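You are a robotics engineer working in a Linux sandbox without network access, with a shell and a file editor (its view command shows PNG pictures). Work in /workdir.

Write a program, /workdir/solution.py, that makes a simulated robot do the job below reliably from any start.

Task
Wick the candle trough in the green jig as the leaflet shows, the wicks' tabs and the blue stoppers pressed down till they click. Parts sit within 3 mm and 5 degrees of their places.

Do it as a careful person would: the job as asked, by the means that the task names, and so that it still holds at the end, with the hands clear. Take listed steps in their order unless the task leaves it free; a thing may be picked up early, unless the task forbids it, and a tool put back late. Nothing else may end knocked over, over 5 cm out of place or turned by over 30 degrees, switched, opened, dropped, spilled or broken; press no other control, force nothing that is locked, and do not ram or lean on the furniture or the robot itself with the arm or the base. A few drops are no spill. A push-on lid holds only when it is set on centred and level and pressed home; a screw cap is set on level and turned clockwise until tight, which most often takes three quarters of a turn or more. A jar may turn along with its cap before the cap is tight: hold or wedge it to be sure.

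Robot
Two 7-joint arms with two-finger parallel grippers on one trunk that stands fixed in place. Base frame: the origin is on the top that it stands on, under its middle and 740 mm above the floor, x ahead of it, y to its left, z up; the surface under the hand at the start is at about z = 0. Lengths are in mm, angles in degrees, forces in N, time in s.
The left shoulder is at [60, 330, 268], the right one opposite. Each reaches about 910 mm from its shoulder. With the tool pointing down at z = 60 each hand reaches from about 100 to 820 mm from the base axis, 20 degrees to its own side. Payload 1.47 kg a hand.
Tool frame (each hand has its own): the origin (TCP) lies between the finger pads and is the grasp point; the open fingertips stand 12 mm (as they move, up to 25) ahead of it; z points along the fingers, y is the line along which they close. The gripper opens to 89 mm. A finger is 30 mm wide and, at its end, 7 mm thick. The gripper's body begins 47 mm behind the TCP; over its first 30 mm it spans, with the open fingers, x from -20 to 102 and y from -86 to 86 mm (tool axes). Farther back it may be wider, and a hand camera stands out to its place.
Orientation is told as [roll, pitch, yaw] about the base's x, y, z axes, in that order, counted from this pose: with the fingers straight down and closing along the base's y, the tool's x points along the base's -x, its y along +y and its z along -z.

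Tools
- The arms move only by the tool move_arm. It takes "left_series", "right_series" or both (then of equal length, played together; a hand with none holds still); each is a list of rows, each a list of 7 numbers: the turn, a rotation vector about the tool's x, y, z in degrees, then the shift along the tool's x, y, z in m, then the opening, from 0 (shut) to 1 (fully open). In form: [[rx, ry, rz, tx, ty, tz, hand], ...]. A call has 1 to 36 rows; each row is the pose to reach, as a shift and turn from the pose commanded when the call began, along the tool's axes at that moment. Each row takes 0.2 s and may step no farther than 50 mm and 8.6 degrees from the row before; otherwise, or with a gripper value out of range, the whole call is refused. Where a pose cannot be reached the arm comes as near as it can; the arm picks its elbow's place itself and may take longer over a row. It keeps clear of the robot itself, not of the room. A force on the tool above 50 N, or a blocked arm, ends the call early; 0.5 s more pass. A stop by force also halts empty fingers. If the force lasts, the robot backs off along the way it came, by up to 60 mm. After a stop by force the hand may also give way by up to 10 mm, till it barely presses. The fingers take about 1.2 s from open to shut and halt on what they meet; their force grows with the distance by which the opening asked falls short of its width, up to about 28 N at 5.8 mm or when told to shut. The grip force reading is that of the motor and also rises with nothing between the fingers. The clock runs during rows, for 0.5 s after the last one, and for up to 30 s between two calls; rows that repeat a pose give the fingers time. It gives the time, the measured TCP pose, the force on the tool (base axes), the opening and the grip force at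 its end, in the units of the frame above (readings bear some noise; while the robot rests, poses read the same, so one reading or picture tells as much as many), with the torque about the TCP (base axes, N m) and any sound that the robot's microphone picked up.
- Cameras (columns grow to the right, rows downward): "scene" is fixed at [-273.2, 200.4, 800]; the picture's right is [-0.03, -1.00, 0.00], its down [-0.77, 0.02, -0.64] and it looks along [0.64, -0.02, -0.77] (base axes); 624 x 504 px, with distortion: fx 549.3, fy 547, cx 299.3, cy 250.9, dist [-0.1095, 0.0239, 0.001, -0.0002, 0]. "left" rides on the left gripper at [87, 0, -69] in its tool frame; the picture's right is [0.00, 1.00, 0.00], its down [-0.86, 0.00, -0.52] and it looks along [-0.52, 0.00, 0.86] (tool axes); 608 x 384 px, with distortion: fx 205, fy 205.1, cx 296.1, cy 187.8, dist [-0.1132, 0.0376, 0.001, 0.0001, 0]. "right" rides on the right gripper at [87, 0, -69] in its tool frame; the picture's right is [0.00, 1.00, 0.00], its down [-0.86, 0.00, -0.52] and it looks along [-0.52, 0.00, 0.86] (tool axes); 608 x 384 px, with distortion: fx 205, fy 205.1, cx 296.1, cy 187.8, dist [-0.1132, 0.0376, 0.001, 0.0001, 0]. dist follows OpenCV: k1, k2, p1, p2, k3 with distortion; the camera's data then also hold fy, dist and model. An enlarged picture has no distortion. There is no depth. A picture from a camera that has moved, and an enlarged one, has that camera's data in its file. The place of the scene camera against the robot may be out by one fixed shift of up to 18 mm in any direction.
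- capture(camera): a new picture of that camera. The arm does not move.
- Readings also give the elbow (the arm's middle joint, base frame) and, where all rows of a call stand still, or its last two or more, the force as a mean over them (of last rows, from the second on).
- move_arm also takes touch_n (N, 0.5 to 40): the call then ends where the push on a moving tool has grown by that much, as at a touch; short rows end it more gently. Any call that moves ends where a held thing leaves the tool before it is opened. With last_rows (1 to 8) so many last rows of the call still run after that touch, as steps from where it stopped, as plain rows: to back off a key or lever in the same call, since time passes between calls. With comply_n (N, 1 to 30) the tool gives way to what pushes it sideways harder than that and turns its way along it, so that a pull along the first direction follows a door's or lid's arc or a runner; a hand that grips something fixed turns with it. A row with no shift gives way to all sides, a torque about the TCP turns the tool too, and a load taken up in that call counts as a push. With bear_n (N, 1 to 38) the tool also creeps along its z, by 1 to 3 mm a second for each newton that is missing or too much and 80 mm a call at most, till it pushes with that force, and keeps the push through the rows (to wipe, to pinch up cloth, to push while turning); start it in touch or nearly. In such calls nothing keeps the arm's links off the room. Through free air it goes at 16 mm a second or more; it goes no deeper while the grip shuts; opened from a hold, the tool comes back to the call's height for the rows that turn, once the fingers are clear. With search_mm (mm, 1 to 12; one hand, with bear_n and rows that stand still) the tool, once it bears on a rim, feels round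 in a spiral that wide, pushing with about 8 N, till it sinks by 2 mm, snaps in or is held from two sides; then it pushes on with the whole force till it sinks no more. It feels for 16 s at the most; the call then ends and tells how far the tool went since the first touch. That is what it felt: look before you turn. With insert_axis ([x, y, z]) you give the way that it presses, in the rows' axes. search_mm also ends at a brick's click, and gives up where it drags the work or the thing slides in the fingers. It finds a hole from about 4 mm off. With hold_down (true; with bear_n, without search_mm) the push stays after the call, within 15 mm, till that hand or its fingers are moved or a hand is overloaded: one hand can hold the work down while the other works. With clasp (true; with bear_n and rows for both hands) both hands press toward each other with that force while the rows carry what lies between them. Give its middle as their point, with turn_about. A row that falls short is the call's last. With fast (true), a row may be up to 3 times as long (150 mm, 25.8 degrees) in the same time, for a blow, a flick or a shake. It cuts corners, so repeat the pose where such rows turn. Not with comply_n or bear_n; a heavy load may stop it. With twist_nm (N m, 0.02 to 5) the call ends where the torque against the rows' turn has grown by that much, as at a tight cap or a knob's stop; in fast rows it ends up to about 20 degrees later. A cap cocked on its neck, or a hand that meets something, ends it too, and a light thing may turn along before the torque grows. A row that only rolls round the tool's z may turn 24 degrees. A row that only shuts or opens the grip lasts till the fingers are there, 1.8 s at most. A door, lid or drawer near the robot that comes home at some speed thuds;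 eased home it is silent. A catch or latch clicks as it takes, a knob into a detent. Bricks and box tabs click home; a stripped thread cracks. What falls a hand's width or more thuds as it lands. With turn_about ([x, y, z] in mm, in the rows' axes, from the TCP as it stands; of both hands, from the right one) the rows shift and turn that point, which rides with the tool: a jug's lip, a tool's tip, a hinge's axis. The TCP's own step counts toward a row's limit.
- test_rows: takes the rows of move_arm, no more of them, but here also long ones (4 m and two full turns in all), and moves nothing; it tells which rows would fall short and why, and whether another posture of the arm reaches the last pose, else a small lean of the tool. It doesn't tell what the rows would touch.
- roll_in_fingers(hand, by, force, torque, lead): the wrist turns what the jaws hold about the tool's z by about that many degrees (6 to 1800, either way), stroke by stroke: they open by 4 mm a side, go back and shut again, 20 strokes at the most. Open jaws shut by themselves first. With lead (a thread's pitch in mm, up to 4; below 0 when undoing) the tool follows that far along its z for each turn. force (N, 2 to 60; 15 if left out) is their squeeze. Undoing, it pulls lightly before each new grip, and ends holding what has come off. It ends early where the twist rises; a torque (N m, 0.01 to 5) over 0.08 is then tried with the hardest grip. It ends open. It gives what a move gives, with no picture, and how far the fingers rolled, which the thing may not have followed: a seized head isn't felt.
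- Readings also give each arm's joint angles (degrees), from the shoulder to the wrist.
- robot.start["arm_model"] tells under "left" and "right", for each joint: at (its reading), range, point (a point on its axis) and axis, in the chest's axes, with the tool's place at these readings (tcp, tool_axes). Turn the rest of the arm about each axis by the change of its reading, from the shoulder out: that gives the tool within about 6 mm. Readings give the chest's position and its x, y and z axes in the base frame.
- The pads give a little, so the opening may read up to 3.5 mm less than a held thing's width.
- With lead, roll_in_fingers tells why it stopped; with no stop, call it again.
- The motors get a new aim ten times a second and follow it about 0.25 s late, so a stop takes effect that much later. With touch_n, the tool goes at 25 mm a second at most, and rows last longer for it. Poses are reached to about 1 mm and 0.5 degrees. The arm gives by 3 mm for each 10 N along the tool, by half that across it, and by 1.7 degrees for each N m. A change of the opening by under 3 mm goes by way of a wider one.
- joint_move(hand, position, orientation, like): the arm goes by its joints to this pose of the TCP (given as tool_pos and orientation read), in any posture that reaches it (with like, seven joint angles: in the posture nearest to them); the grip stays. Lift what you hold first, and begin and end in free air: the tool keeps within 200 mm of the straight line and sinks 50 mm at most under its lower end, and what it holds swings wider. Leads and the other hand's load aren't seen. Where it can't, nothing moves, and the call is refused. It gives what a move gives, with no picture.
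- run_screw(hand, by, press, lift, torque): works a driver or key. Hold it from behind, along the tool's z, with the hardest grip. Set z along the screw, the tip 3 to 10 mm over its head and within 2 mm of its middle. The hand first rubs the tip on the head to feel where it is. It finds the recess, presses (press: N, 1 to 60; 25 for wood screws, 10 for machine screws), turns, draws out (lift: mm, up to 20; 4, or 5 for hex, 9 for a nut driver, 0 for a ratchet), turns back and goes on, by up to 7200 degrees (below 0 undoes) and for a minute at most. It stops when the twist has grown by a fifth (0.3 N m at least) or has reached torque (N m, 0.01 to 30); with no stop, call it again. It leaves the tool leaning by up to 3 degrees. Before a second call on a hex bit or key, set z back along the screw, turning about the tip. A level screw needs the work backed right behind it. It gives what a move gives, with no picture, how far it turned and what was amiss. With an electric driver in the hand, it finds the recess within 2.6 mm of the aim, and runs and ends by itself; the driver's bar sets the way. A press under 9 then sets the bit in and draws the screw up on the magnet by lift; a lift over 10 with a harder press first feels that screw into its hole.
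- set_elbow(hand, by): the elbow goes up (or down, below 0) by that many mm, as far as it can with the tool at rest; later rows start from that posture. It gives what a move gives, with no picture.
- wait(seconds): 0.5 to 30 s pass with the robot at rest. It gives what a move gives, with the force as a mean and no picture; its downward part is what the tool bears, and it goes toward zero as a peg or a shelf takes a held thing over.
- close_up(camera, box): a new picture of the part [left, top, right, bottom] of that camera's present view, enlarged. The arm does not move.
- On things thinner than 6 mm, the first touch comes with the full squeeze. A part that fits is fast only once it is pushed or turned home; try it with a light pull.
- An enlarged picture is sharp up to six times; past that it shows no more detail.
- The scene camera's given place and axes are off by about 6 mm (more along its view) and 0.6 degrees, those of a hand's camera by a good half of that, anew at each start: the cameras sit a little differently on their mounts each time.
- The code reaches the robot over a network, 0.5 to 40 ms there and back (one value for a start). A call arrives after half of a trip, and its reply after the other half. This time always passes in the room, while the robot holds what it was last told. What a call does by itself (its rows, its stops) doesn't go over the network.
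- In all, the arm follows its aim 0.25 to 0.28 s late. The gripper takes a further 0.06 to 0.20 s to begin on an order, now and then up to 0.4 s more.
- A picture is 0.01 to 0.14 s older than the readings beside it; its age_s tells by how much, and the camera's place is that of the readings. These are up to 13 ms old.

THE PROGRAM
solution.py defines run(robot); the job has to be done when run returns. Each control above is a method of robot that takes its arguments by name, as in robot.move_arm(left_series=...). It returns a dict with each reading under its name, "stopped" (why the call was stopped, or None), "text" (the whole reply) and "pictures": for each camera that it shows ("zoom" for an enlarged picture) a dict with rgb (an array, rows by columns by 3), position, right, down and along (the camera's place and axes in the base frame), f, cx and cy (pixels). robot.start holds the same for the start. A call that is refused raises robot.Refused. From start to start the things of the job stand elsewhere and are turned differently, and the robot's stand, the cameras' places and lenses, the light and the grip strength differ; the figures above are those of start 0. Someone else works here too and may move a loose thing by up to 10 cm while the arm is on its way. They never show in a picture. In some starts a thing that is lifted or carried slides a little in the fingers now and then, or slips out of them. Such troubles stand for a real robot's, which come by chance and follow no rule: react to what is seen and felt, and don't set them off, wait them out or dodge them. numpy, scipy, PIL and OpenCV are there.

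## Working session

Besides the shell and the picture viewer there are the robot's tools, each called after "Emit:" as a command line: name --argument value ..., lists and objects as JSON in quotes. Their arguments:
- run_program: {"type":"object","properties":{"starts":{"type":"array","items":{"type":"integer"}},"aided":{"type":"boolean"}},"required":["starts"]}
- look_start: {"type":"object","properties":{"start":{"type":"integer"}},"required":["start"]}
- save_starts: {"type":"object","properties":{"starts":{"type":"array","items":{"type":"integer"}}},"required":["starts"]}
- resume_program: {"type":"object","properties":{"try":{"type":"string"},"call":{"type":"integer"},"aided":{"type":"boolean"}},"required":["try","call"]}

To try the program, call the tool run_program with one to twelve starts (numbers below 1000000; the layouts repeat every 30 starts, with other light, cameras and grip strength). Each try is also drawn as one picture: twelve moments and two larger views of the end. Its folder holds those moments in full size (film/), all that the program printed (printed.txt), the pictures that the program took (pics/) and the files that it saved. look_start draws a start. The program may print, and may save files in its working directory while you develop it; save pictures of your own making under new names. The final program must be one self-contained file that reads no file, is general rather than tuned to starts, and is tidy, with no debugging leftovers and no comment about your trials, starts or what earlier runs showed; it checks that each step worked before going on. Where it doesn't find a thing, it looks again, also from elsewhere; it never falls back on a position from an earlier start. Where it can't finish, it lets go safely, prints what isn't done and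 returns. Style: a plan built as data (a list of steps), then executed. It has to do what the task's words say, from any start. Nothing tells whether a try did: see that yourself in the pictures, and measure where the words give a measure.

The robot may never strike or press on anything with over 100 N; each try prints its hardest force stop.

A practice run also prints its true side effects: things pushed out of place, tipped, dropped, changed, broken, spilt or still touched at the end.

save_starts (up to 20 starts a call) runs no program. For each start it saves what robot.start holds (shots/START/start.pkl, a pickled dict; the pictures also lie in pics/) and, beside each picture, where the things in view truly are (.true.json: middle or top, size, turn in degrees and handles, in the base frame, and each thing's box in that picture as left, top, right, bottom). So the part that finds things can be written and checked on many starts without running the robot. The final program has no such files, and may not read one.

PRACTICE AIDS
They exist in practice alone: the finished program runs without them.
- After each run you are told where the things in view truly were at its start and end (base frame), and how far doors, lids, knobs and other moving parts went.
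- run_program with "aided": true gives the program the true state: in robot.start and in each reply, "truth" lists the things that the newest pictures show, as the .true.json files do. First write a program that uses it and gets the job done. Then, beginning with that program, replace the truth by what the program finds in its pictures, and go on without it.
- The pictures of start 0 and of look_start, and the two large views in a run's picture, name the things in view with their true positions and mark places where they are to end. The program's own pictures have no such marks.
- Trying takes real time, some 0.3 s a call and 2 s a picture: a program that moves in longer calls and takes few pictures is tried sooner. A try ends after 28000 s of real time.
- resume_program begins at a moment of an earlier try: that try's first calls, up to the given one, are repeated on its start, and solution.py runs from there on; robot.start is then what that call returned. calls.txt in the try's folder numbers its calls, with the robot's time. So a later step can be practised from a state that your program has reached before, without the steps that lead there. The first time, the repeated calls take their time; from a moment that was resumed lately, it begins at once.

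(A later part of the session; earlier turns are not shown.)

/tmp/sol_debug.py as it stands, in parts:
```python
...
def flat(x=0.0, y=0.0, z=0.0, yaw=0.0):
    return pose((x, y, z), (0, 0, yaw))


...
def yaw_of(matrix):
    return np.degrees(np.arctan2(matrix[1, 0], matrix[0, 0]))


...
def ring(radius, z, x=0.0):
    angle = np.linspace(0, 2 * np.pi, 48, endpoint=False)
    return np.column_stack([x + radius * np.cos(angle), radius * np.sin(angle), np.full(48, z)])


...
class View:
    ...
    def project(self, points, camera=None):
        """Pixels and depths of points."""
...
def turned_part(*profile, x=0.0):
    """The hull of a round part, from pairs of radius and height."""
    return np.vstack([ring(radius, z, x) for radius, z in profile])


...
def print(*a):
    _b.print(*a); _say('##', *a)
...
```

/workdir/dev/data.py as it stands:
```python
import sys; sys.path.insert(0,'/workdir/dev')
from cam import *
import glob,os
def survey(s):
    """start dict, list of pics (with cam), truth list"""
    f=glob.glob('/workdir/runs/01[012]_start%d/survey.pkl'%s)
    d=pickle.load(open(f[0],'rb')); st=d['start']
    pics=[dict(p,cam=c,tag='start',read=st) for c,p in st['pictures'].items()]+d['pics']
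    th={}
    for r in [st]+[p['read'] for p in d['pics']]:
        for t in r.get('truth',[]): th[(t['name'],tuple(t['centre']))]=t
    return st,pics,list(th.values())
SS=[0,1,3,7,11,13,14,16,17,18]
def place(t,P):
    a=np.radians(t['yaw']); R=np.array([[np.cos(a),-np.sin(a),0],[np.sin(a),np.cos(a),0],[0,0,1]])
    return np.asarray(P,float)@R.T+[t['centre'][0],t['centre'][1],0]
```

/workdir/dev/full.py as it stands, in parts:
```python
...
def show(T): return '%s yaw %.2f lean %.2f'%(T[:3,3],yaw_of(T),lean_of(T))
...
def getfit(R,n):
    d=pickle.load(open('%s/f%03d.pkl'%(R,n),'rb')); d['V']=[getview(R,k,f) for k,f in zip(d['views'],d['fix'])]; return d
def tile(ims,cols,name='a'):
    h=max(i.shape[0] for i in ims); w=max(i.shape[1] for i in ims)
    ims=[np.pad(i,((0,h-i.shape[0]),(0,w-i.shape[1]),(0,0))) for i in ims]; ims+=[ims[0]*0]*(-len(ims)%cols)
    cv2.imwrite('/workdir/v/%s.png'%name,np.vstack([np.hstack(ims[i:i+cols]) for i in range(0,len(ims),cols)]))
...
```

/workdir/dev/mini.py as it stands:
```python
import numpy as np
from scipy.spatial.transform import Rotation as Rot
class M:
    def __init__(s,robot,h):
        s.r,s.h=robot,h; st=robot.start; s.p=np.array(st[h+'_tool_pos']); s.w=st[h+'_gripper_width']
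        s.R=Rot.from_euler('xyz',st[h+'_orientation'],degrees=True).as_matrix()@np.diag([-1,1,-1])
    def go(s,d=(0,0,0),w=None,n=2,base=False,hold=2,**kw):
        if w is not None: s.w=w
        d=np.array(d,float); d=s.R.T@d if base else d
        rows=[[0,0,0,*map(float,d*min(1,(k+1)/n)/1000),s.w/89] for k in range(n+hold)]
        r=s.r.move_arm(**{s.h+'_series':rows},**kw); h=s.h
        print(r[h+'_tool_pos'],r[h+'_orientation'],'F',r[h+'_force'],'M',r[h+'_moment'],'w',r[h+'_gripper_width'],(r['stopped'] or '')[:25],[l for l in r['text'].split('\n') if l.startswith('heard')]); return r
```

View /workdir/v/a.png

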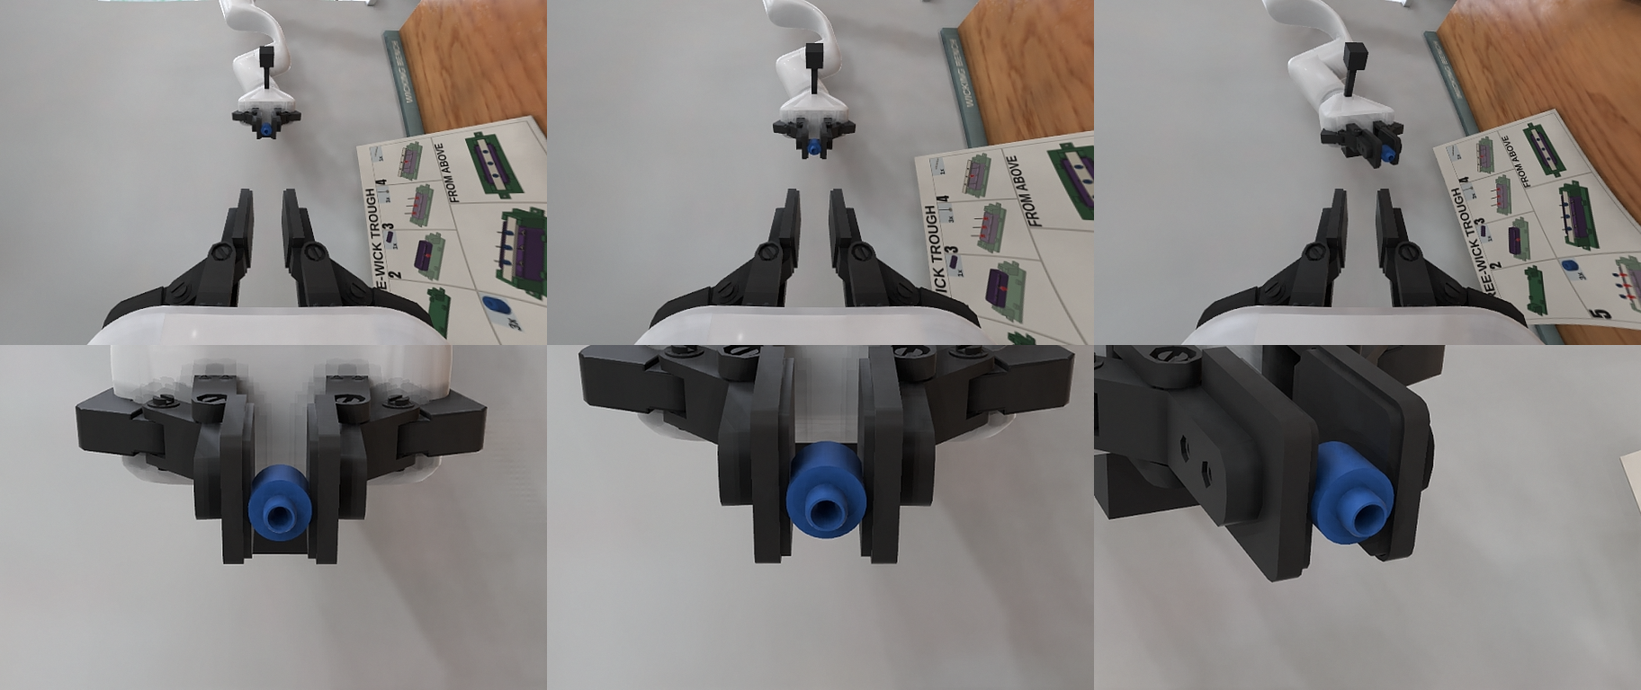

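```bash
cd /workdir; python - <<'E'
import cv2,glob,numpy as np
f=sorted(glob.glob('runs/026_start5/pics/*zoom.png')); o=[]
for n,c in zip(f,((311,183),(310,180),(295,185))):
    im=cv2.imread(n); im=cv2.getRectSubPix(im,(130,130),c); im=(255*(im/255.)**.6).astype('u1'); o.append(cv2.resize(im,None,fx=4,fy=4,interpolation=cv2.INTER_CUBIC))
cv2.imwrite('v/a.png',np.hstack(o))
E
```

```text
(no output)
```

View /workdir/v/a.png

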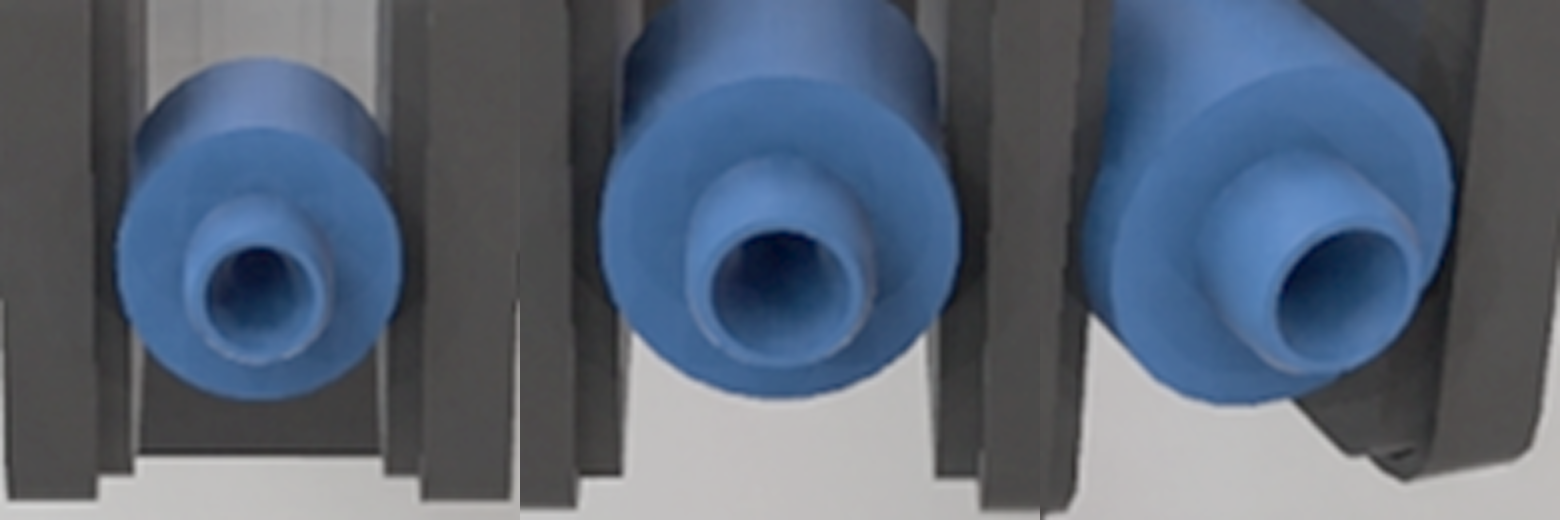

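```bash
cd /workdir; cat dev/mini.py > solution.py; cat >> solution.py <<'E'
import io,contextlib
def run(robot):
    m=M(robot,'right'); m.w=0; P=[m.p]
    def go(*a,**k):
        with contextlib.redirect_stdout(io.StringIO()): r=m.go(*a,base=True,**k)
        P[0]=np.array(r['right_tool_pos']); return r
    go(w=0,n=1)
    def probe(name,x,y,z):
        go((0,0,150-P[0][2]),n=6); go(np.r_[x,y,150]-P[0],n=8); go((0,0,z+24.3+5-P[0][2]),n=8); out=[]
        for k in range(12):
            r=go((0,0,-1.2),n=1,hold=2); out.append((*P[0].tolist(),r['right_force'][2],*[l for l in r['text'].split('\n') if l.startswith('heard')]))
            if r['right_force'][2]>9: break
        print(name,out[3:])
    probe('tip3',366.2,240.8,107);probe('tip2',327.2,202.5,107);probe('tip1',288.2,164,107)
    go((0,0,30),n=6)
E
```

```text
(no output)
```

Emit:
resume_program --try "runs/019_start5" --call 347

```text
start 5: the program ran to its end; ended at 483 s after 41 calls; force stops 0; side effects: none; picture: runs/027_start5/film.png
truly, at the start (base frame, mm): candle trough middle [606.0, 388.0, 23.0], turned -150.0 degrees; centring bar middle [354.0, 448.0, 16.0], turned -136.0 degrees; trough wick middle [255.0, 25.0, 51.0], turned -124.0 degrees; wick stopper middle [148.0, 216.0, 18.0], turned -112.0 degrees; trough wick middle [231.0, -12.0, 51.0], turned -124.0 degrees; wick stopper middle [130.0, 175.0, 18.0], turned -112.0 degrees; trough wick middle [206.0, -50.0, 51.0], turned -124.0 degrees; wick stopper middle [112.0, 134.0, 18.0], turned -112.0 degrees; leaflet middle [610.0, 29.0, 133.0], turned -132.0 degrees; bar rest middle [345.0, 458.0, 6.0], turned -136.0 degrees; wick holder middle [231.0, -12.0, 7.0], turned -124.0 degrees; stopper holder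 middle [130.0, 175.0, 7.0], turned -114.0 degrees
truly, at the end (base frame, mm): candle trough middle [327.0, 203.0, 35.0], turned -135.0 degrees; centring bar middle [328.0, 203.0, 62.0], turned -135.0 degrees; trough wick middle [367.0, 241.0, 62.0], turned -75.0 degrees; wick stopper middle [367.0, 242.0, 70.0], turned -132.0 degrees; trough wick middle [327.0, 203.0, 62.0], turned -75.0 degrees; wick stopper middle [328.0, 203.0, 70.0], turned -145.0 degrees; trough wick middle [288.0, 164.0, 62.0], turned -108.0 degrees; wick stopper middle [288.0, 164.0, 71.0], turned -86.0 degrees; stopper holder middle [130.0, 175.0, 7.0], turned -114.0 degrees; wick holder middle [230.0, -12.0, 7.0], turned -124.0 degrees; bar rest middle [345.0, 458.0, 6.0], turned -136.0 degrees; leaflet middle [610.0, 29.0, 133.0], turned -132.0 degrees
tip3 [(365.7, 240.7, 131.8, 1.2), (365.7, 240.8, 131.8, 2.4, 'heard: snap'), (365.7, 240.8, 131.7, 3.6), (365.9, 241.1, 131.6, 4.9), (366.0, 241.0, 131.5, 6.4), (366.4, 241.4, 131.1, 7.3), (366.3, 241.3, 131.1, 8.2), (366.5, 241.5, 131.0, 10.6)]
tip2 [(326.6, 202.2, 131.9, 0.3), (326.6, 202.3, 131.4, 1.3), (327.0, 202.6, 131.1, 3.1, 'heard: snap'), (327.2, 202.8, 131.0, 4.9), (327.3, 203.1, 130.9, 5.9), (327.2, 202.8, 130.9, 6.7), (327.4, 203.3, 130.9, 9.7)]
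tip1 [(288.5, 163.8, 132.1, 0.7, 'heard: snap'), (288.5, 163.9, 131.4, 3.1), (288.6, 164.0, 131.3, 4.2), (288.7, 164.2, 131.2, 6.2), (288.7, 164.4, 131.1, 7.9), (288.8, 164.7, 131.1, 9.6)]
```

```bash
cd /workdir; cat > /tmp/t1.py <<'E'
exec(open('/workdir/dev/full.py').read())
R='runs/019_start5'
TOP=turned_part((7.5,3),(7.5,11.7),(6.8,13)); LOW=turned_part((7.5,0),(7.5,3))
variants={'old':SHAPES['stopper'],
 'top':[('blue',[TOP],[turned_part((7.4,-3),(7.4,3))]),(None,[ring(2.8,13)],[])],
 'mouth':[(None,[ring(2.8,13)],[])],
 'both':SHAPES['stopper']+[(None,[ring(2.8,13)],[])]}
for a,b in ((53,54),(63,64),(63,67),(75,76)):
    A,B=getfit(R,a),getfit(R,b); mount=inv(B['pivot'])@B['V'][0].mount; toolA=A['V'][0].mount@inv(mount)
    for k,s in variants.items():
        PA,qa=fit(s,A['place'],A['V'],(2,2,0,0,0,0),2); g=B['pivot']@inv(toolA)@PA
        piv=flat(*g[:3,3],yaw_of(B['pivot']@FINGERS_DOWN))
        PB,qb=fit(s,g,B['V'],(3,.7,0.05,.2,.2,0),2,pivot=piv)
        print(a,k,'onholder',PA[:2,3],'q%.2f %.2f'%(qa,qb),'shift',(inv(piv)@PB)[:3,3])
E
python /tmp/t1.py
```

```text
53 old onholder [111.46 134.38] q0.94 0.92 shift [ 0.26 -0.49 -0.  ]
53 top onholder [111.44 134.37] q1.00 0.70 shift [ 0.44 -0.35  0.  ]
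53 mouth onholder [111.22 134.51] q1.00 0.74 shift [ 0.24 -0.08 -0.  ]
53 both onholder [111.45 134.38] q0.95 0.85 shift [ 0.24 -0.46  0.01]
63 old onholder [130.1  175.12] q0.82 0.91 shift [ 0.76 -0.01  0.  ]
63 top onholder [130.08 175.11] q0.93 0.88 shift [ 0.81  0.04 -0.  ]
63 mouth onholder [130.03 175.15] q1.00 0.85 shift [ 0.85 -0.03 -0.  ]
63 both onholder [130.09 175.12] q0.85 0.86 shift [ 0.73 -0.02  0.02]
63 old onholder [130.1  175.12] q0.82 0.93 shift [0.74 0.   0.  ]
63 top onholder [130.08 175.11] q0.93 0.87 shift [ 0.76  0.05 -0.  ]
63 mouth onholder [130.03 175.15] q1.00 0.82 shift [ 0.79 -0.02 -0.  ]
63 both onholder [130.09 175.12] q0.85 0.86 shift [ 0.71 -0.01  0.02]
75 old onholder [148.64 216.41] q0.82 0.95 shift [ 0.2  -0.68 -0.  ]
75 top onholder [148.63 216.43] q0.89 0.93 shift [ 0.19 -0.54 -0.  ]
75 mouth onholder [148.6  216.45] q1.00 0.90 shift [ 0.26 -0.53 -0.  ]
75 both onholder [148.63 216.42] q0.86 0.86 shift [ 0.17 -0.66  0.02]
```

```bash
cd /workdir; cat > /tmp/t1.py <<'E'
exec(open('/workdir/dev/full.py').read())
R='runs/019_start5'
for a,b in ((53,54),(63,64),(75,76)):
    A,B=getfit(R,a),getfit(R,b); mount=inv(B['pivot'])@B['V'][0].mount; toolA=A['V'][0].mount@inv(mount)
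    ref=inv(B['pivot']@FINGERS_DOWN)
    print(show(toolA@FINGERS_DOWN),'|',show(inv(toolA@FINGERS_DOWN)@A['place']),'| guess',show(ref@B['guess']),'| place',show(ref@B['place']))
    print(mount[:3,3], A['V'][0].eye.fix[:3,3],B['V'][0].eye.fix[:3,3])
E
python /tmp/t1.py; sed -n '321,324p' runs/019_start5/calls.txt
```

```text
[111.6 134.9  43.9] yaw -144.50 lean 14.80 | [  8.04   0.35 -28.8 ] yaw -148.91 lean 14.80 | guess [  7.75   0.23 -28.78] yaw -149.02 lean 14.80 | place [  8.08  -0.15 -28.52] yaw -149.01 lean 14.93
[ 87.4   0.2 -69.4] [-0.88  0.49  0.09] [-0.88  0.49  0.09]
[130.1 174.8  41.5] yaw 125.60 lean 0.10 | [  0.26  -0.23 -27.5 ] yaw -60.20 lean 0.10 | guess [  0.26   0.   -27.4 ] yaw -60.20 lean 0.10 | place [  0.68  -0.23 -27.14] yaw -60.20 lean 0.32
[ 86.5  -1.  -69.8] [ 3.22 -0.02  5.34] [ 3.22 -0.02  5.34]
[149.2 216.6  41.7] yaw 155.10 lean 0.22 | [  0.53   0.45 -27.7 ] yaw -89.67 lean 0.22 | guess [  0.39   0.05 -28.6 ] yaw -89.77 lean 0.28 | place [  1.11  -0.23 -28.07] yaw -89.76 lean 0.61
[ 86.5  -1.  -69.8] [ 3.22 -0.02  5.34] [ 3.22 -0.02  5.34]
321 393.0 s move_arm
322 394.0 s wait
323 394.1 s close_up
324 395.6 s move_arm
```

```bash
cd /workdir; cat parts/p5_chain.py parts/p3_search.py
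```

```text
# ---------------------------------------------------------------- kinematics and free space

Space = namedtuple("Space", "large small")  # solids to keep well away from, and solids that the fingers work among


def solid(place, half, radius=0.0):
    """An obstacle: a box with these half sizes, padded by radius."""
    return inv(place).astype("f4"), np.array(half, "f4"), radius


def distance(solids, points):
    """How far points are from the nearest solid."""
    least = np.full(points.shape[:-1], 1e3, "f4")
    for to_local, half, radius in solids:
        x, y, z = (abs(points @ to_local[i, :3] + to_local[i, 3]) - half[i] for i in range(3))
        outside = np.sqrt(np.maximum(x, 0) ** 2 + np.maximum(y, 0) ** 2 + np.maximum(z, 0) ** 2)
        least = np.minimum(least, outside + np.minimum(np.maximum(np.maximum(x, y), z), 0) - radius)
    return least


# The robot's fixed parts: the mast with its foot, plate and head, and the feet of the arms.
STAND = [solid(flat(z=0), (0, 0, 10), 50), solid(flat(z=60), (0, 0, 10), 40), solid(flat(-11, 0, 105), (86, 24, 8), 3),
         solid(pose((-92, 0, 490), (0, -13.7, 0)), (0, 0, 390), 21), solid(flat(-170, 0, 930), (60, 100, 60), 40),
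         solid(flat(60, 330), (0, 0, 150), 58), solid(flat(60, -330), (0, 0, 150), 58)]

# Balls that fill the links of an upright arm: link, ahead of its foot, towards the mast, height, radius.
LINK_BALLS = np.array([
    (1, 0, 0, 210, 52), (1, 0, 0, 268, 54), (1, 0, 60, 268, 56),
    (2, 0, 72, 285, 54), (2, 0, 72, 345, 54), (2, 0, 35, 385, 54), (2, 0, 0, 400, 52), (2, 0, 0, 450, 50),
    (3, 12, 25, 500, 50), (3, 12, -25, 500, 50), (3, 52, 55, 561, 50), (3, 52, 0, 561, 48), (3, 52, -55, 561, 50),
    (4, 20, 45, 620, 48), (4, 20, -45, 620, 48), (4, -15, 20, 670, 48), (4, -15, -20, 670, 48), (4, -25, 0, 730, 46),
    (5, -25, 0, 780, 44), (5, -25, 25, 840, 38), (5, -25, -25, 840, 38), (5, -25, 35, 900, 42), (5, -25, -35, 900, 42),
    (6, -65, 0, 903, 44), (6, -101, 0, 903, 44), (6, -101, 0, 945, 43), (6, -101, 0, 985, 42)], float)


def fingertip(opening):
    """How far the fingertips stand ahead of the tool point."""
    return np.sqrt(55 ** 2 - (opening / 2 - 8.7) ** 2) - 30


def finger_parts(opening):
    """The convex parts of the gripper that its own camera sees, in the tool frame."""
    tip, gap = fingertip(opening), opening / 2
    parts = [box((-28, 28), (-52, 52), (-47, -75))]
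    for side in (-1, 1):
        parts += [box((-15.5, 15.5), (side * gap, side * (gap + 7.5)), (tip + 0.5, tip - 40)),
                  box((-15.5, 15.5), (side * (gap + 5), side * (gap + 15)), (tip - 10, tip - 45)),
                  box((-19, 19), (side * (gap + 4), side * (60 + 0.6 * gap)), (tip - 33, -75))]
    return parts


def hand_balls(opening):
    """Balls (x, y, z, radius in the tool frame) that fill the gripper and its camera."""
    tip, gap = fingertip(opening), opening / 2
    balls = [(0, 0, -72, 29), (0, 0, -100, 33), (-40, 0, -88, 22), (-40, 0, -108, 22),
             (94, 0, -84, 22), (52, 0, -114, 11), (70, 0, -102, 11)]
    for side in (-1, 1):
        balls += [(0, side * 25, -72, 29), (0, side * 22, -100, 33), (0, side * 14, -128, 39), (0, side * 16, -162, 39),
                  (0, side * (gap + 16), tip - 45, 16), (0, side * (44 + 0.6 * gap), tip - 72, 17)]
        balls += [(x, side * (gap + 6), tip - back, 7) for x in (-8, 8) for back in (7, 22)]
    return np.array(balls, float)


class Chain:
    """One arm's kinematics and rough shape."""

    def __init__(self, start, side):
        model, chest = start["arm_model"][side], np.array(start["chest position"], float)
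        self.home, self.limits = np.array(model["at"], float), np.array(model["range"], float)
        self.points = np.array(model["point"], float) + chest
        self.axes = np.array(model["axis"], float) / norm(model["axis"], axis=1, keepdims=True)
        self.cross = np.cross(np.eye(3), self.axes[:, None])
        self.tool = pose(np.array(model["tcp"]) + chest)
        self.tool[:3, :3] = Rotation.from_matrix(np.array(model["tool_axes"]).T).as_matrix()
        self.foot = self.points[0] * (1, 1, 0)
        self.link = LINK_BALLS[:, 0].astype(int)
        upright = LINK_BALLS[:, 1:4] * (1, -np.sign(self.foot[1]), 1) + self.foot
        back = inv(self.links(np.zeros((1, 7)))[0, self.link])
        self.centres = np.einsum("kij,kj->ki", back[:, :3, :3], upright) + back[:, :3, 3]
        self.random = np.random.default_rng(0)

    def links(self, joints):
        """How each link has moved from its home posture; joints is (n, 7)."""
        angle = np.radians(joints - self.home)[..., None, None]
        step = np.tile(np.eye(4), (len(joints), 7, 1, 1))
        step[..., :3, :3] += np.sin(angle) * self.cross + (1 - np.cos(angle)) * (self.cross @ self.cross)
        step[..., :3, 3] = self.points - np.einsum("nkij,kj->nki", step[..., :3, :3], self.points)
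        links = [np.tile(np.eye(4), (len(joints), 1, 1))]
        for joint in range(7):
            links.append(links[-1] @ step[:, joint])
        return np.stack(links, 1)

    def forward(self, joints):
        return self.links(np.atleast_2d(joints))[:, 7] @ self.tool

    def solve(self, goals, joints, rounds=20):
        """Joint angles near the given ones for tool poses, and whether they reach them."""
        joints = np.array(joints, float)
        for _ in range(rounds):
            links = self.links(joints)
            tool = links[:, 7] @ self.tool
            axes = np.einsum("nkij,kj->nki", links[:, :7, :3, :3], self.axes)
            points = np.einsum("nkij,kj->nki", links[:, :7, :3, :3], self.points) + links[:, :7, :3, 3]
            turn = goals[..., :3, :3] @ tool[:, :3, :3].transpose(0, 2, 1)
            spin = (turn - turn.transpose(0, 2, 1))[:, (2, 0, 1), (1, 2, 0)] / 2
            angle = np.arctan2(norm(spin, axis=1), (np.trace(turn, axis1=1, axis2=2) - 1) / 2)
            error = np.hstack([(goals[..., :3, 3] - tool[:, :3, 3]) / 300,
                               spin * (angle / (norm(spin, axis=1) + 1e-12))[:, None]])
            slopes = np.concatenate([np.cross(axes, tool[:, None, :3, 3] - points) / 300, axes], 2)
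            normal = slopes.transpose(0, 2, 1) @ slopes + 1e-3 * np.eye(6)
            change = np.degrees(slopes @ np.linalg.solve(normal, error[..., None]))[..., 0]
            joints += change / np.maximum(1, abs(change).max(1, keepdims=True) / 35)
        return joints, norm(error, axis=1) < 2e-3

    def slack(self, joints):
        return np.minimum(joints - self.limits[:, 0], self.limits[:, 1] - joints)

    def balls(self, joints, hand):
        """The centres and radii of the balls of the links, then of the hand."""
        links = self.links(np.atleast_2d(joints))
        own, tool = links[:, self.link], links[:, 7] @ self.tool
        arm = np.einsum("nkij,kj->nki", own[..., :3, :3], self.centres) + own[..., :3, 3]
        tip = hand[:, :3] @ tool[:, :3, :3].transpose(0, 2, 1) + tool[:, None, :3, 3]
        return np.hstack([arm, tip]).astype("f4"), np.r_[LINK_BALLS[:, 4], hand[:, 3]].astype("f4")

    def room(self, joints, hand, space):
        """How near the arm comes to large things and to itself (n), and each of its balls to small things (n, k)."""
        centres, radii = self.balls(joints, hand)
        link = np.r_[self.link, np.full(len(hand), 7)]
        large = distance(space.large, centres) - radii
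        large[:, link == 1] = 1e3
        large[:, link > 2] = np.minimum(large, distance(STAND, centres) - radii)[:, link > 2]
        a, b = np.nonzero((link[:, None] >= link + 3) & (link[:, None] >= 5))
        own = norm(centres[:, a] - centres[:, b], axis=2) - radii[a] - radii[b]
        return np.minimum(large.min(1), own.min(1)), distance(space.small, centres[:, link > 3]) - radii[link > 3]

    def clearance(self, joints, hand, space):
        large, small = self.room(joints, hand, space)
        return np.minimum(large, small.min(1))

    def postures(self, tracks, hand, space, now):
        """For tracks (n, k) of tool poses, the cost and the joint angles (n, k, 7) of the best posture for each."""
        swings = np.array([-75, -35, 0, 35, 75])
        goals = np.repeat(tracks, len(swings), 0)
        wrist = goals[:, 0, :3, 3] - 246 * goals[:, 0, :3, 2] - self.foot
        bearing = np.degrees(np.arctan2(wrist[:, 1], wrist[:, 0])) * self.axes[0, 2]
        swing = np.tile(swings, len(tracks))
        joints = np.tile([0.0, -15, 0, 115, 0, 80, 0], (len(goals), 1))
        joints[:, 0], joints[:, 2] = bearing + swing, -swing
        joints, good = self.solve(goals[:, 0], joints, 25)
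        path = [(joints + 180) % 360 - 180]
        for k in range(1, tracks.shape[1]):
            joints, reached = self.solve(goals[:, k], path[-1], 6)
            path.append(joints)
            good &= reached
        path = np.stack(path, 1)
        slack = self.slack(path).min(1)
        good &= slack.min(1) > 4
        cost = np.where(good, 0.0, np.inf)
        if good.any():
            large, small = self.room(path[good].reshape(-1, 7), hand, space)
            large, small = large.reshape(good.sum(), -1).min(1), small.reshape(good.sum(), path.shape[1], -1).min(1)
            cost[good] = np.where((large > 4) & (small.min(1) > 0), 0.04 * np.maximum(0, 40 - large) ** 2, np.inf)
            cost[good] += 0.2 * np.maximum(0, 10 - small).sum(1)
        cost += (np.maximum(0, 20 - slack).sum(1) + np.maximum(0, 20 - abs(path[:, :, 5])).max(1)
                 + abs(path[:, 0, [2, 4]]) @ (0.06, 0.04))
        if now is not None:
            cost += 0.04 * abs(path[:, 0] - now).sum(1)
        cost = cost.reshape(len(tracks), -1)
        return cost.min(1), path.reshape(cost.shape + path.shape[1:])[np.arange(len(cost)), cost.argmin(1)]

    def route(self, start, goal, hand, space):
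        """Postures from start to goal between which the joints can go straight."""
        ends = np.array([start, goal])
        need = min(15, self.clearance(ends, hand, space).min() - 2)
        lifted = [self.solve(raised(self.forward(ends), by), ends, 10)[0] for by in (30, 70, 130, 220)]
        share = self.random.random((600, 1))
        spread = self.random.normal(size=(600, 7)) * self.random.choice([8, 20, 40], (600, 1))
        between = np.vstack([*lifted, start + share * (goal - start) + spread])
        tools = self.forward(between)
        between = between[(self.slack(between).min(1) > 4) & (tools[:, 2, 2] < -0.4)]
        nodes = np.vstack([ends, between[self.clearance(between, hand, space) > need + 5][:200]])
        places = self.forward(nodes)[:, :3, 3]
        weights = norm(nodes[:, None] - nodes, axis=2) + 0.4 * norm(places[:, None] - places, axis=2) + 10
        checked = set()
        for _ in range(1500):
            lengths, before = dijkstra(weights, indices=1, return_predecessors=True)
            if np.isinf(lengths[0]):
                break
            path = [0]
            while path[-1] != 1:
                path.append(before[path[-1]])
            for a, b in zip(path, path[1:]):
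                if (a, b) not in checked:
                    line = np.linspace(nodes[a], nodes[b], 2 + int(abs(nodes[a] - nodes[b])[:6].max() / 2
                                                                   + abs(nodes[a] - nodes[b])[6] / 8))
                    if self.clearance(line, hand, space).min() < need or self.forward(line)[:, 2, 2].max() > -0.1:
                        weights[a, b] = weights[b, a] = 0
                        break
                    checked.add((a, b))
            else:
                return nodes[path]
        raise Trouble("no free way for the arm")


# ---------------------------------------------------------------- rough search on the bench

CELL = 4.0
GRID = np.stack(np.meshgrid(np.arange(-600, 1150, CELL), np.arange(-1000, 1000, CELL), indexing="ij"), -1)


def slab(colour, length, width, heights, gap):
    """Patches that describe a block of one colour with bare wood around it."""
    body = [(0, 0, length - 6, width - 6)]
    rim = [(0, side * (width / 2 + gap), length, 12) for side in (-1, 1)]
    ends = [(side * (length / 2 + gap), 0, 12, width) for side in (-1, 1)]
    inside = [(colour, z, 0.6 / len(heights), body) for z in heights]
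    return inside + [(colour, heights[-1], -0.25, rim), (colour, heights[-1], -0.15, ends)]


# Patches are (colour, height, weight, rectangles as x, y, length, width); a negative weight asks for wood.
PATTERNS = {
    "jig": slab("green", 259, 89, (0, 12), 30),
    "trough": slab("purple", 180, 56, (0, 44), 30),
    "bar": slab("pale", 230, 22, (20,), 16),
    "holder": slab("tan", 140, 44, (14,), 16),
    "leaflet": [("pale", 12, 0.25, [(0, -88, 410, 8)]), ("pale", 130, 0.15, [(0, -5, 410, 8)]),
                ("green", 52, 0.3, [(-22, -60, 120, 16), (130, -60, 125, 16)]), ("pale", 0, -0.3, [(0, -110, 410, 12)]),
                ("pale", 0, -0.2, [(-232, -76, 28, 20), (232, -76, 28, 20)])],
}


class Survey:
    """Several pictures laid onto the bench, to search for things by their colour and size."""

    def __init__(self, views, hiding=()):
        self.views, self.planes = views, {}
        self.open = [view.sight(hiding) == FAR for view in views]

    def votes(self, colour, z):
        """How many pictures show this colour at each cell of the plane at height z."""
        if z not in self.planes:
            points = np.dstack([GRID, np.full(GRID.shape[:2], z)])
            self.planes[z] = [np.where(depth[..., None] > 20, pixels, -9).astype("f4")
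                              for pixels, depth in (view.project(points) for view in self.views)]
        return sum(sample(view.colours[colour] * free, pixels)
                   for view, free, pixels in zip(self.views, self.open, self.planes[z]))

    def evidence(self, colour, z):
        """From 1 where all pictures show the colour to -1 where all show bare wood."""
        yes, no = self.votes(colour, z), self.votes("wood", z)
        return (yes - no) / (yes + no + 0.3)

    def bench(self):
        """The pose and the half sizes of the bench top that the robot stands on."""
        wood = cv2.morphologyEx((self.votes("wood", 0) > 0.8).astype("u1"), cv2.MORPH_OPEN, np.ones((5, 5), "u1"))
        _, labels = cv2.connectedComponents(cv2.dilate(wood, np.ones((15, 15), "u1")))
        near = labels[(norm(GRID - (250, 0), axis=2) < 450) & (wood > 0)]
        if not near.size:
            raise Trouble("the bench is not in view")
        middle, size, yaw = cv2.minAreaRect(GRID[(labels == np.bincount(near).argmax()) & (wood > 0)].astype("f4"))
        return flat(*middle, yaw=yaw), np.array(size) / 2 + CELL

    def find(self, patches, allowed, count=1, turns=180):
        """The best places of a pattern, each as (score, pose)."""
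        maps = [self.evidence(colour, z).astype("f4") for colour, z, _, _ in patches]
        middle = np.argwhere(allowed).mean(0)
        side = int(2 * norm(np.argwhere(allowed) - middle, axis=1).max()) + 130
        best, best_yaw = np.full(allowed.shape, -1.0), np.zeros(allowed.shape)
        for yaw in np.arange(0, turns, 4.0):
            warp = cv2.getRotationMatrix2D(middle[::-1], -yaw, 1)
            warp[:, 2] += side / 2 - middle[::-1]
            score = np.zeros((side, side), "f4")
            for evidence, (_, _, weight, shapes) in zip(maps, patches):
                turned = cv2.warpAffine(evidence, warp, (side, side))
                for x, y, length, width in shapes:
                    mean = cv2.blur(turned, (int(width / CELL) | 1, int(length / CELL) | 1))
                    score += weight / len(shapes) * np.roll(mean, (-round(x / CELL), -round(y / CELL)), (0, 1))
            score = cv2.warpAffine(score, warp, allowed.shape[::-1], flags=cv2.INTER_LINEAR | cv2.WARP_INVERSE_MAP)
            best_yaw[score > best] = yaw
            best = np.maximum(best, score)
        best[~allowed] = -1
        found = []
        for _ in range(count):
            cell = np.unravel_index(best.argmax(), best.shape)
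            found.append((best[cell], flat(*GRID[cell], yaw=best_yaw[cell])))
            best[within(found[-1][1], (110, 35))] = -1
        return found


def within(place, half):
    """The cells of the grid that lie in a rectangle."""
    return (abs((GRID - place[:2, 3]) @ place[:2, :2]) < half).all(2)
```

```bash
cd /workdir; cat > /tmp/t1.py <<'E'
exec(open('/workdir/dev/full.py').read())
R='runs/019_start5'; ims=[]
for n in (39,44,57):
    d=getfit(R,n)
    for v in d['V']:
        P=flat(345,458,0,-136); p,dep=v.project(P[None,:3,3])
        if dep[0]>0 and (p[0]>20).all() and (p[0]<v.size-20).all():
            im=np.ascontiguousarray(np.clip(v.rgb*1.2,0,255).astype('u1')[:,:,::-1]); h=70;k=4
            c=cv2.resize(cv2.getRectSubPix(im,(2*h+1,2*h+1),tuple(map(float,p[0]))),None,fx=k,fy=k,interpolation=cv2.INTER_CUBIC); ims.append(c)
im=cv2.imread('runs/022_start5/pics/343_scene.png'); ims.append(cv2.resize(im[175:290,120:235],(564,564),interpolation=cv2.INTER_CUBIC))
d=getfit(R,36); im=np.clip(d['V'][0].rgb,0,255).astype('u1')[:,:,::-1]; ims.append(cv2.resize(im[40:240,200:400],(564,564),interpolation=cv2.INTER_CUBIC))
tile(ims,3)
E
python /tmp/t1.py
```

```text
(no output)
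```

View /workdir/v/a.png

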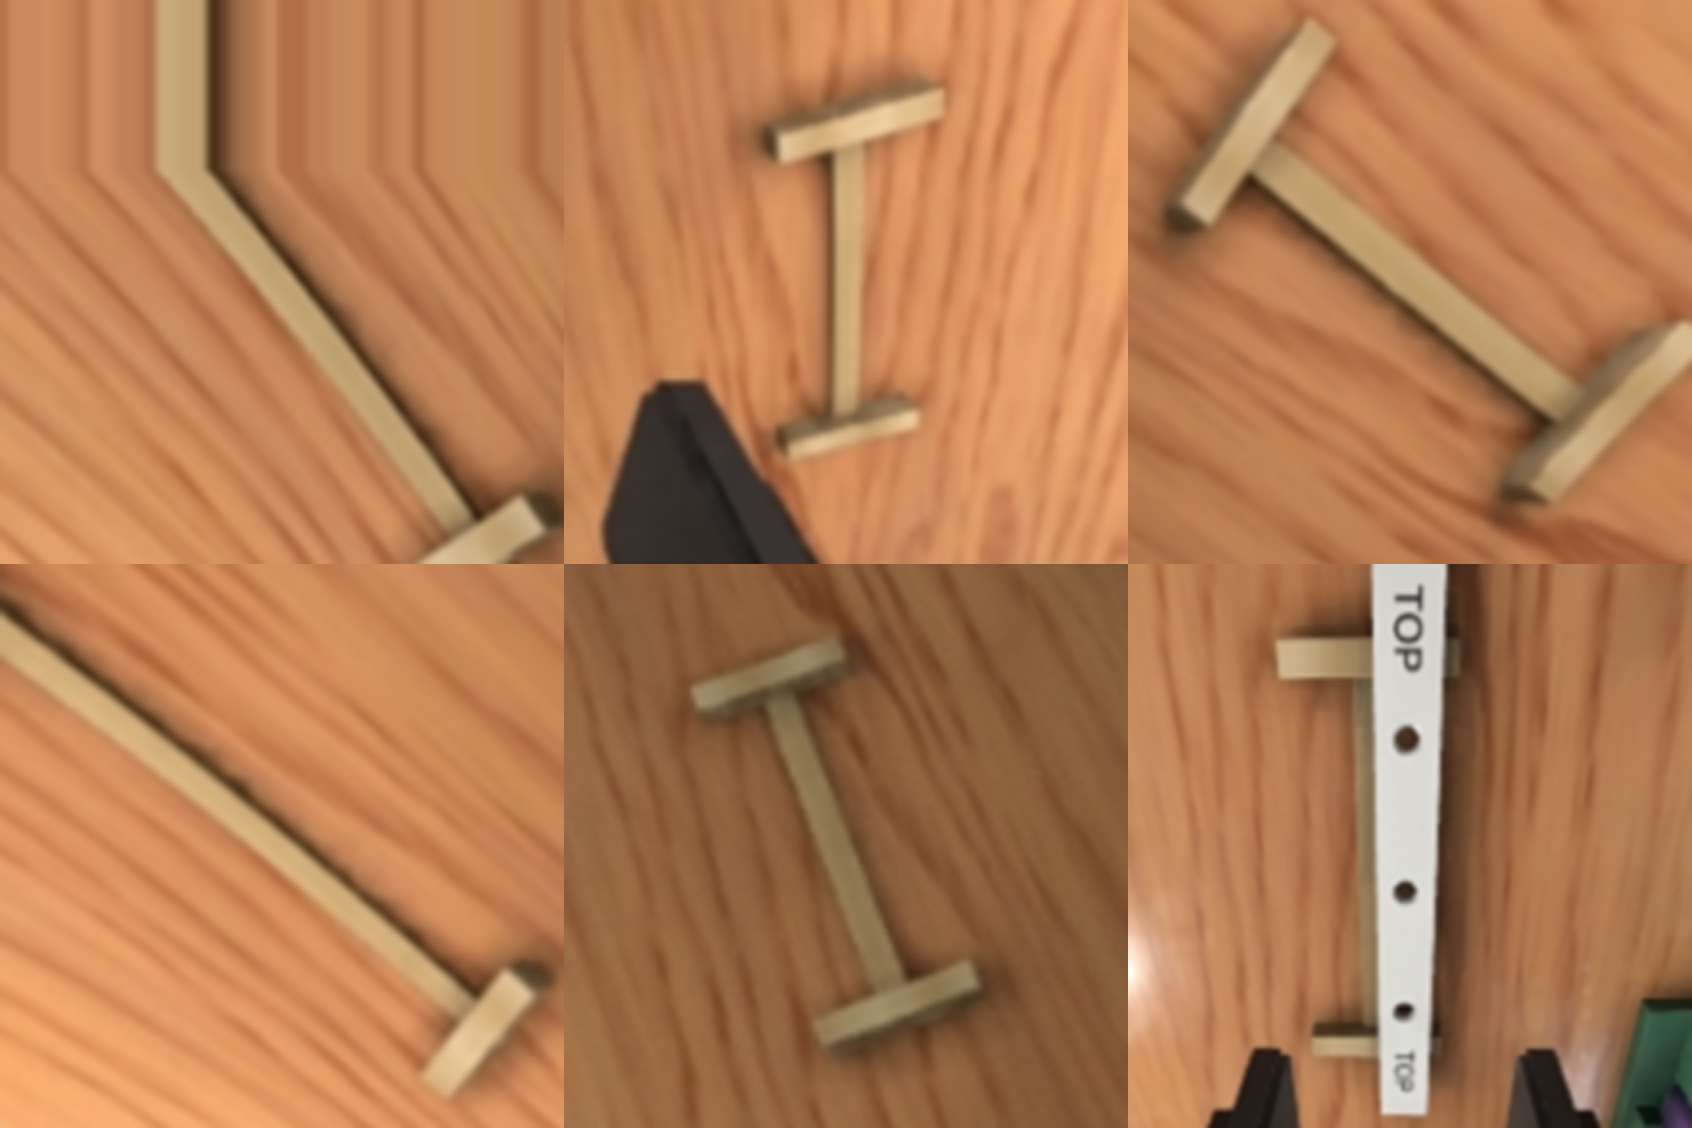

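```bash
cd /workdir; python - <<'E'
exec(open('/workdir/dev/ed.py').read())
help_=open('/workdir/dev/ed.py').read(); print(help_)
E
```

```text
def sub(f,a,b):
    f='/workdir/'+f; s=open(f).read(); assert s.count(a)==1,(f,a,s.count(a)); open(f,'w').write(s.replace(a,b))
def between(f,a,b,new):
    f='/workdir/'+f; s=open(f).read(); i=s.index(a); j=s.index(b,i) if b else len(s); open(f,'w').write(s[:i]+new+s[j:])
```

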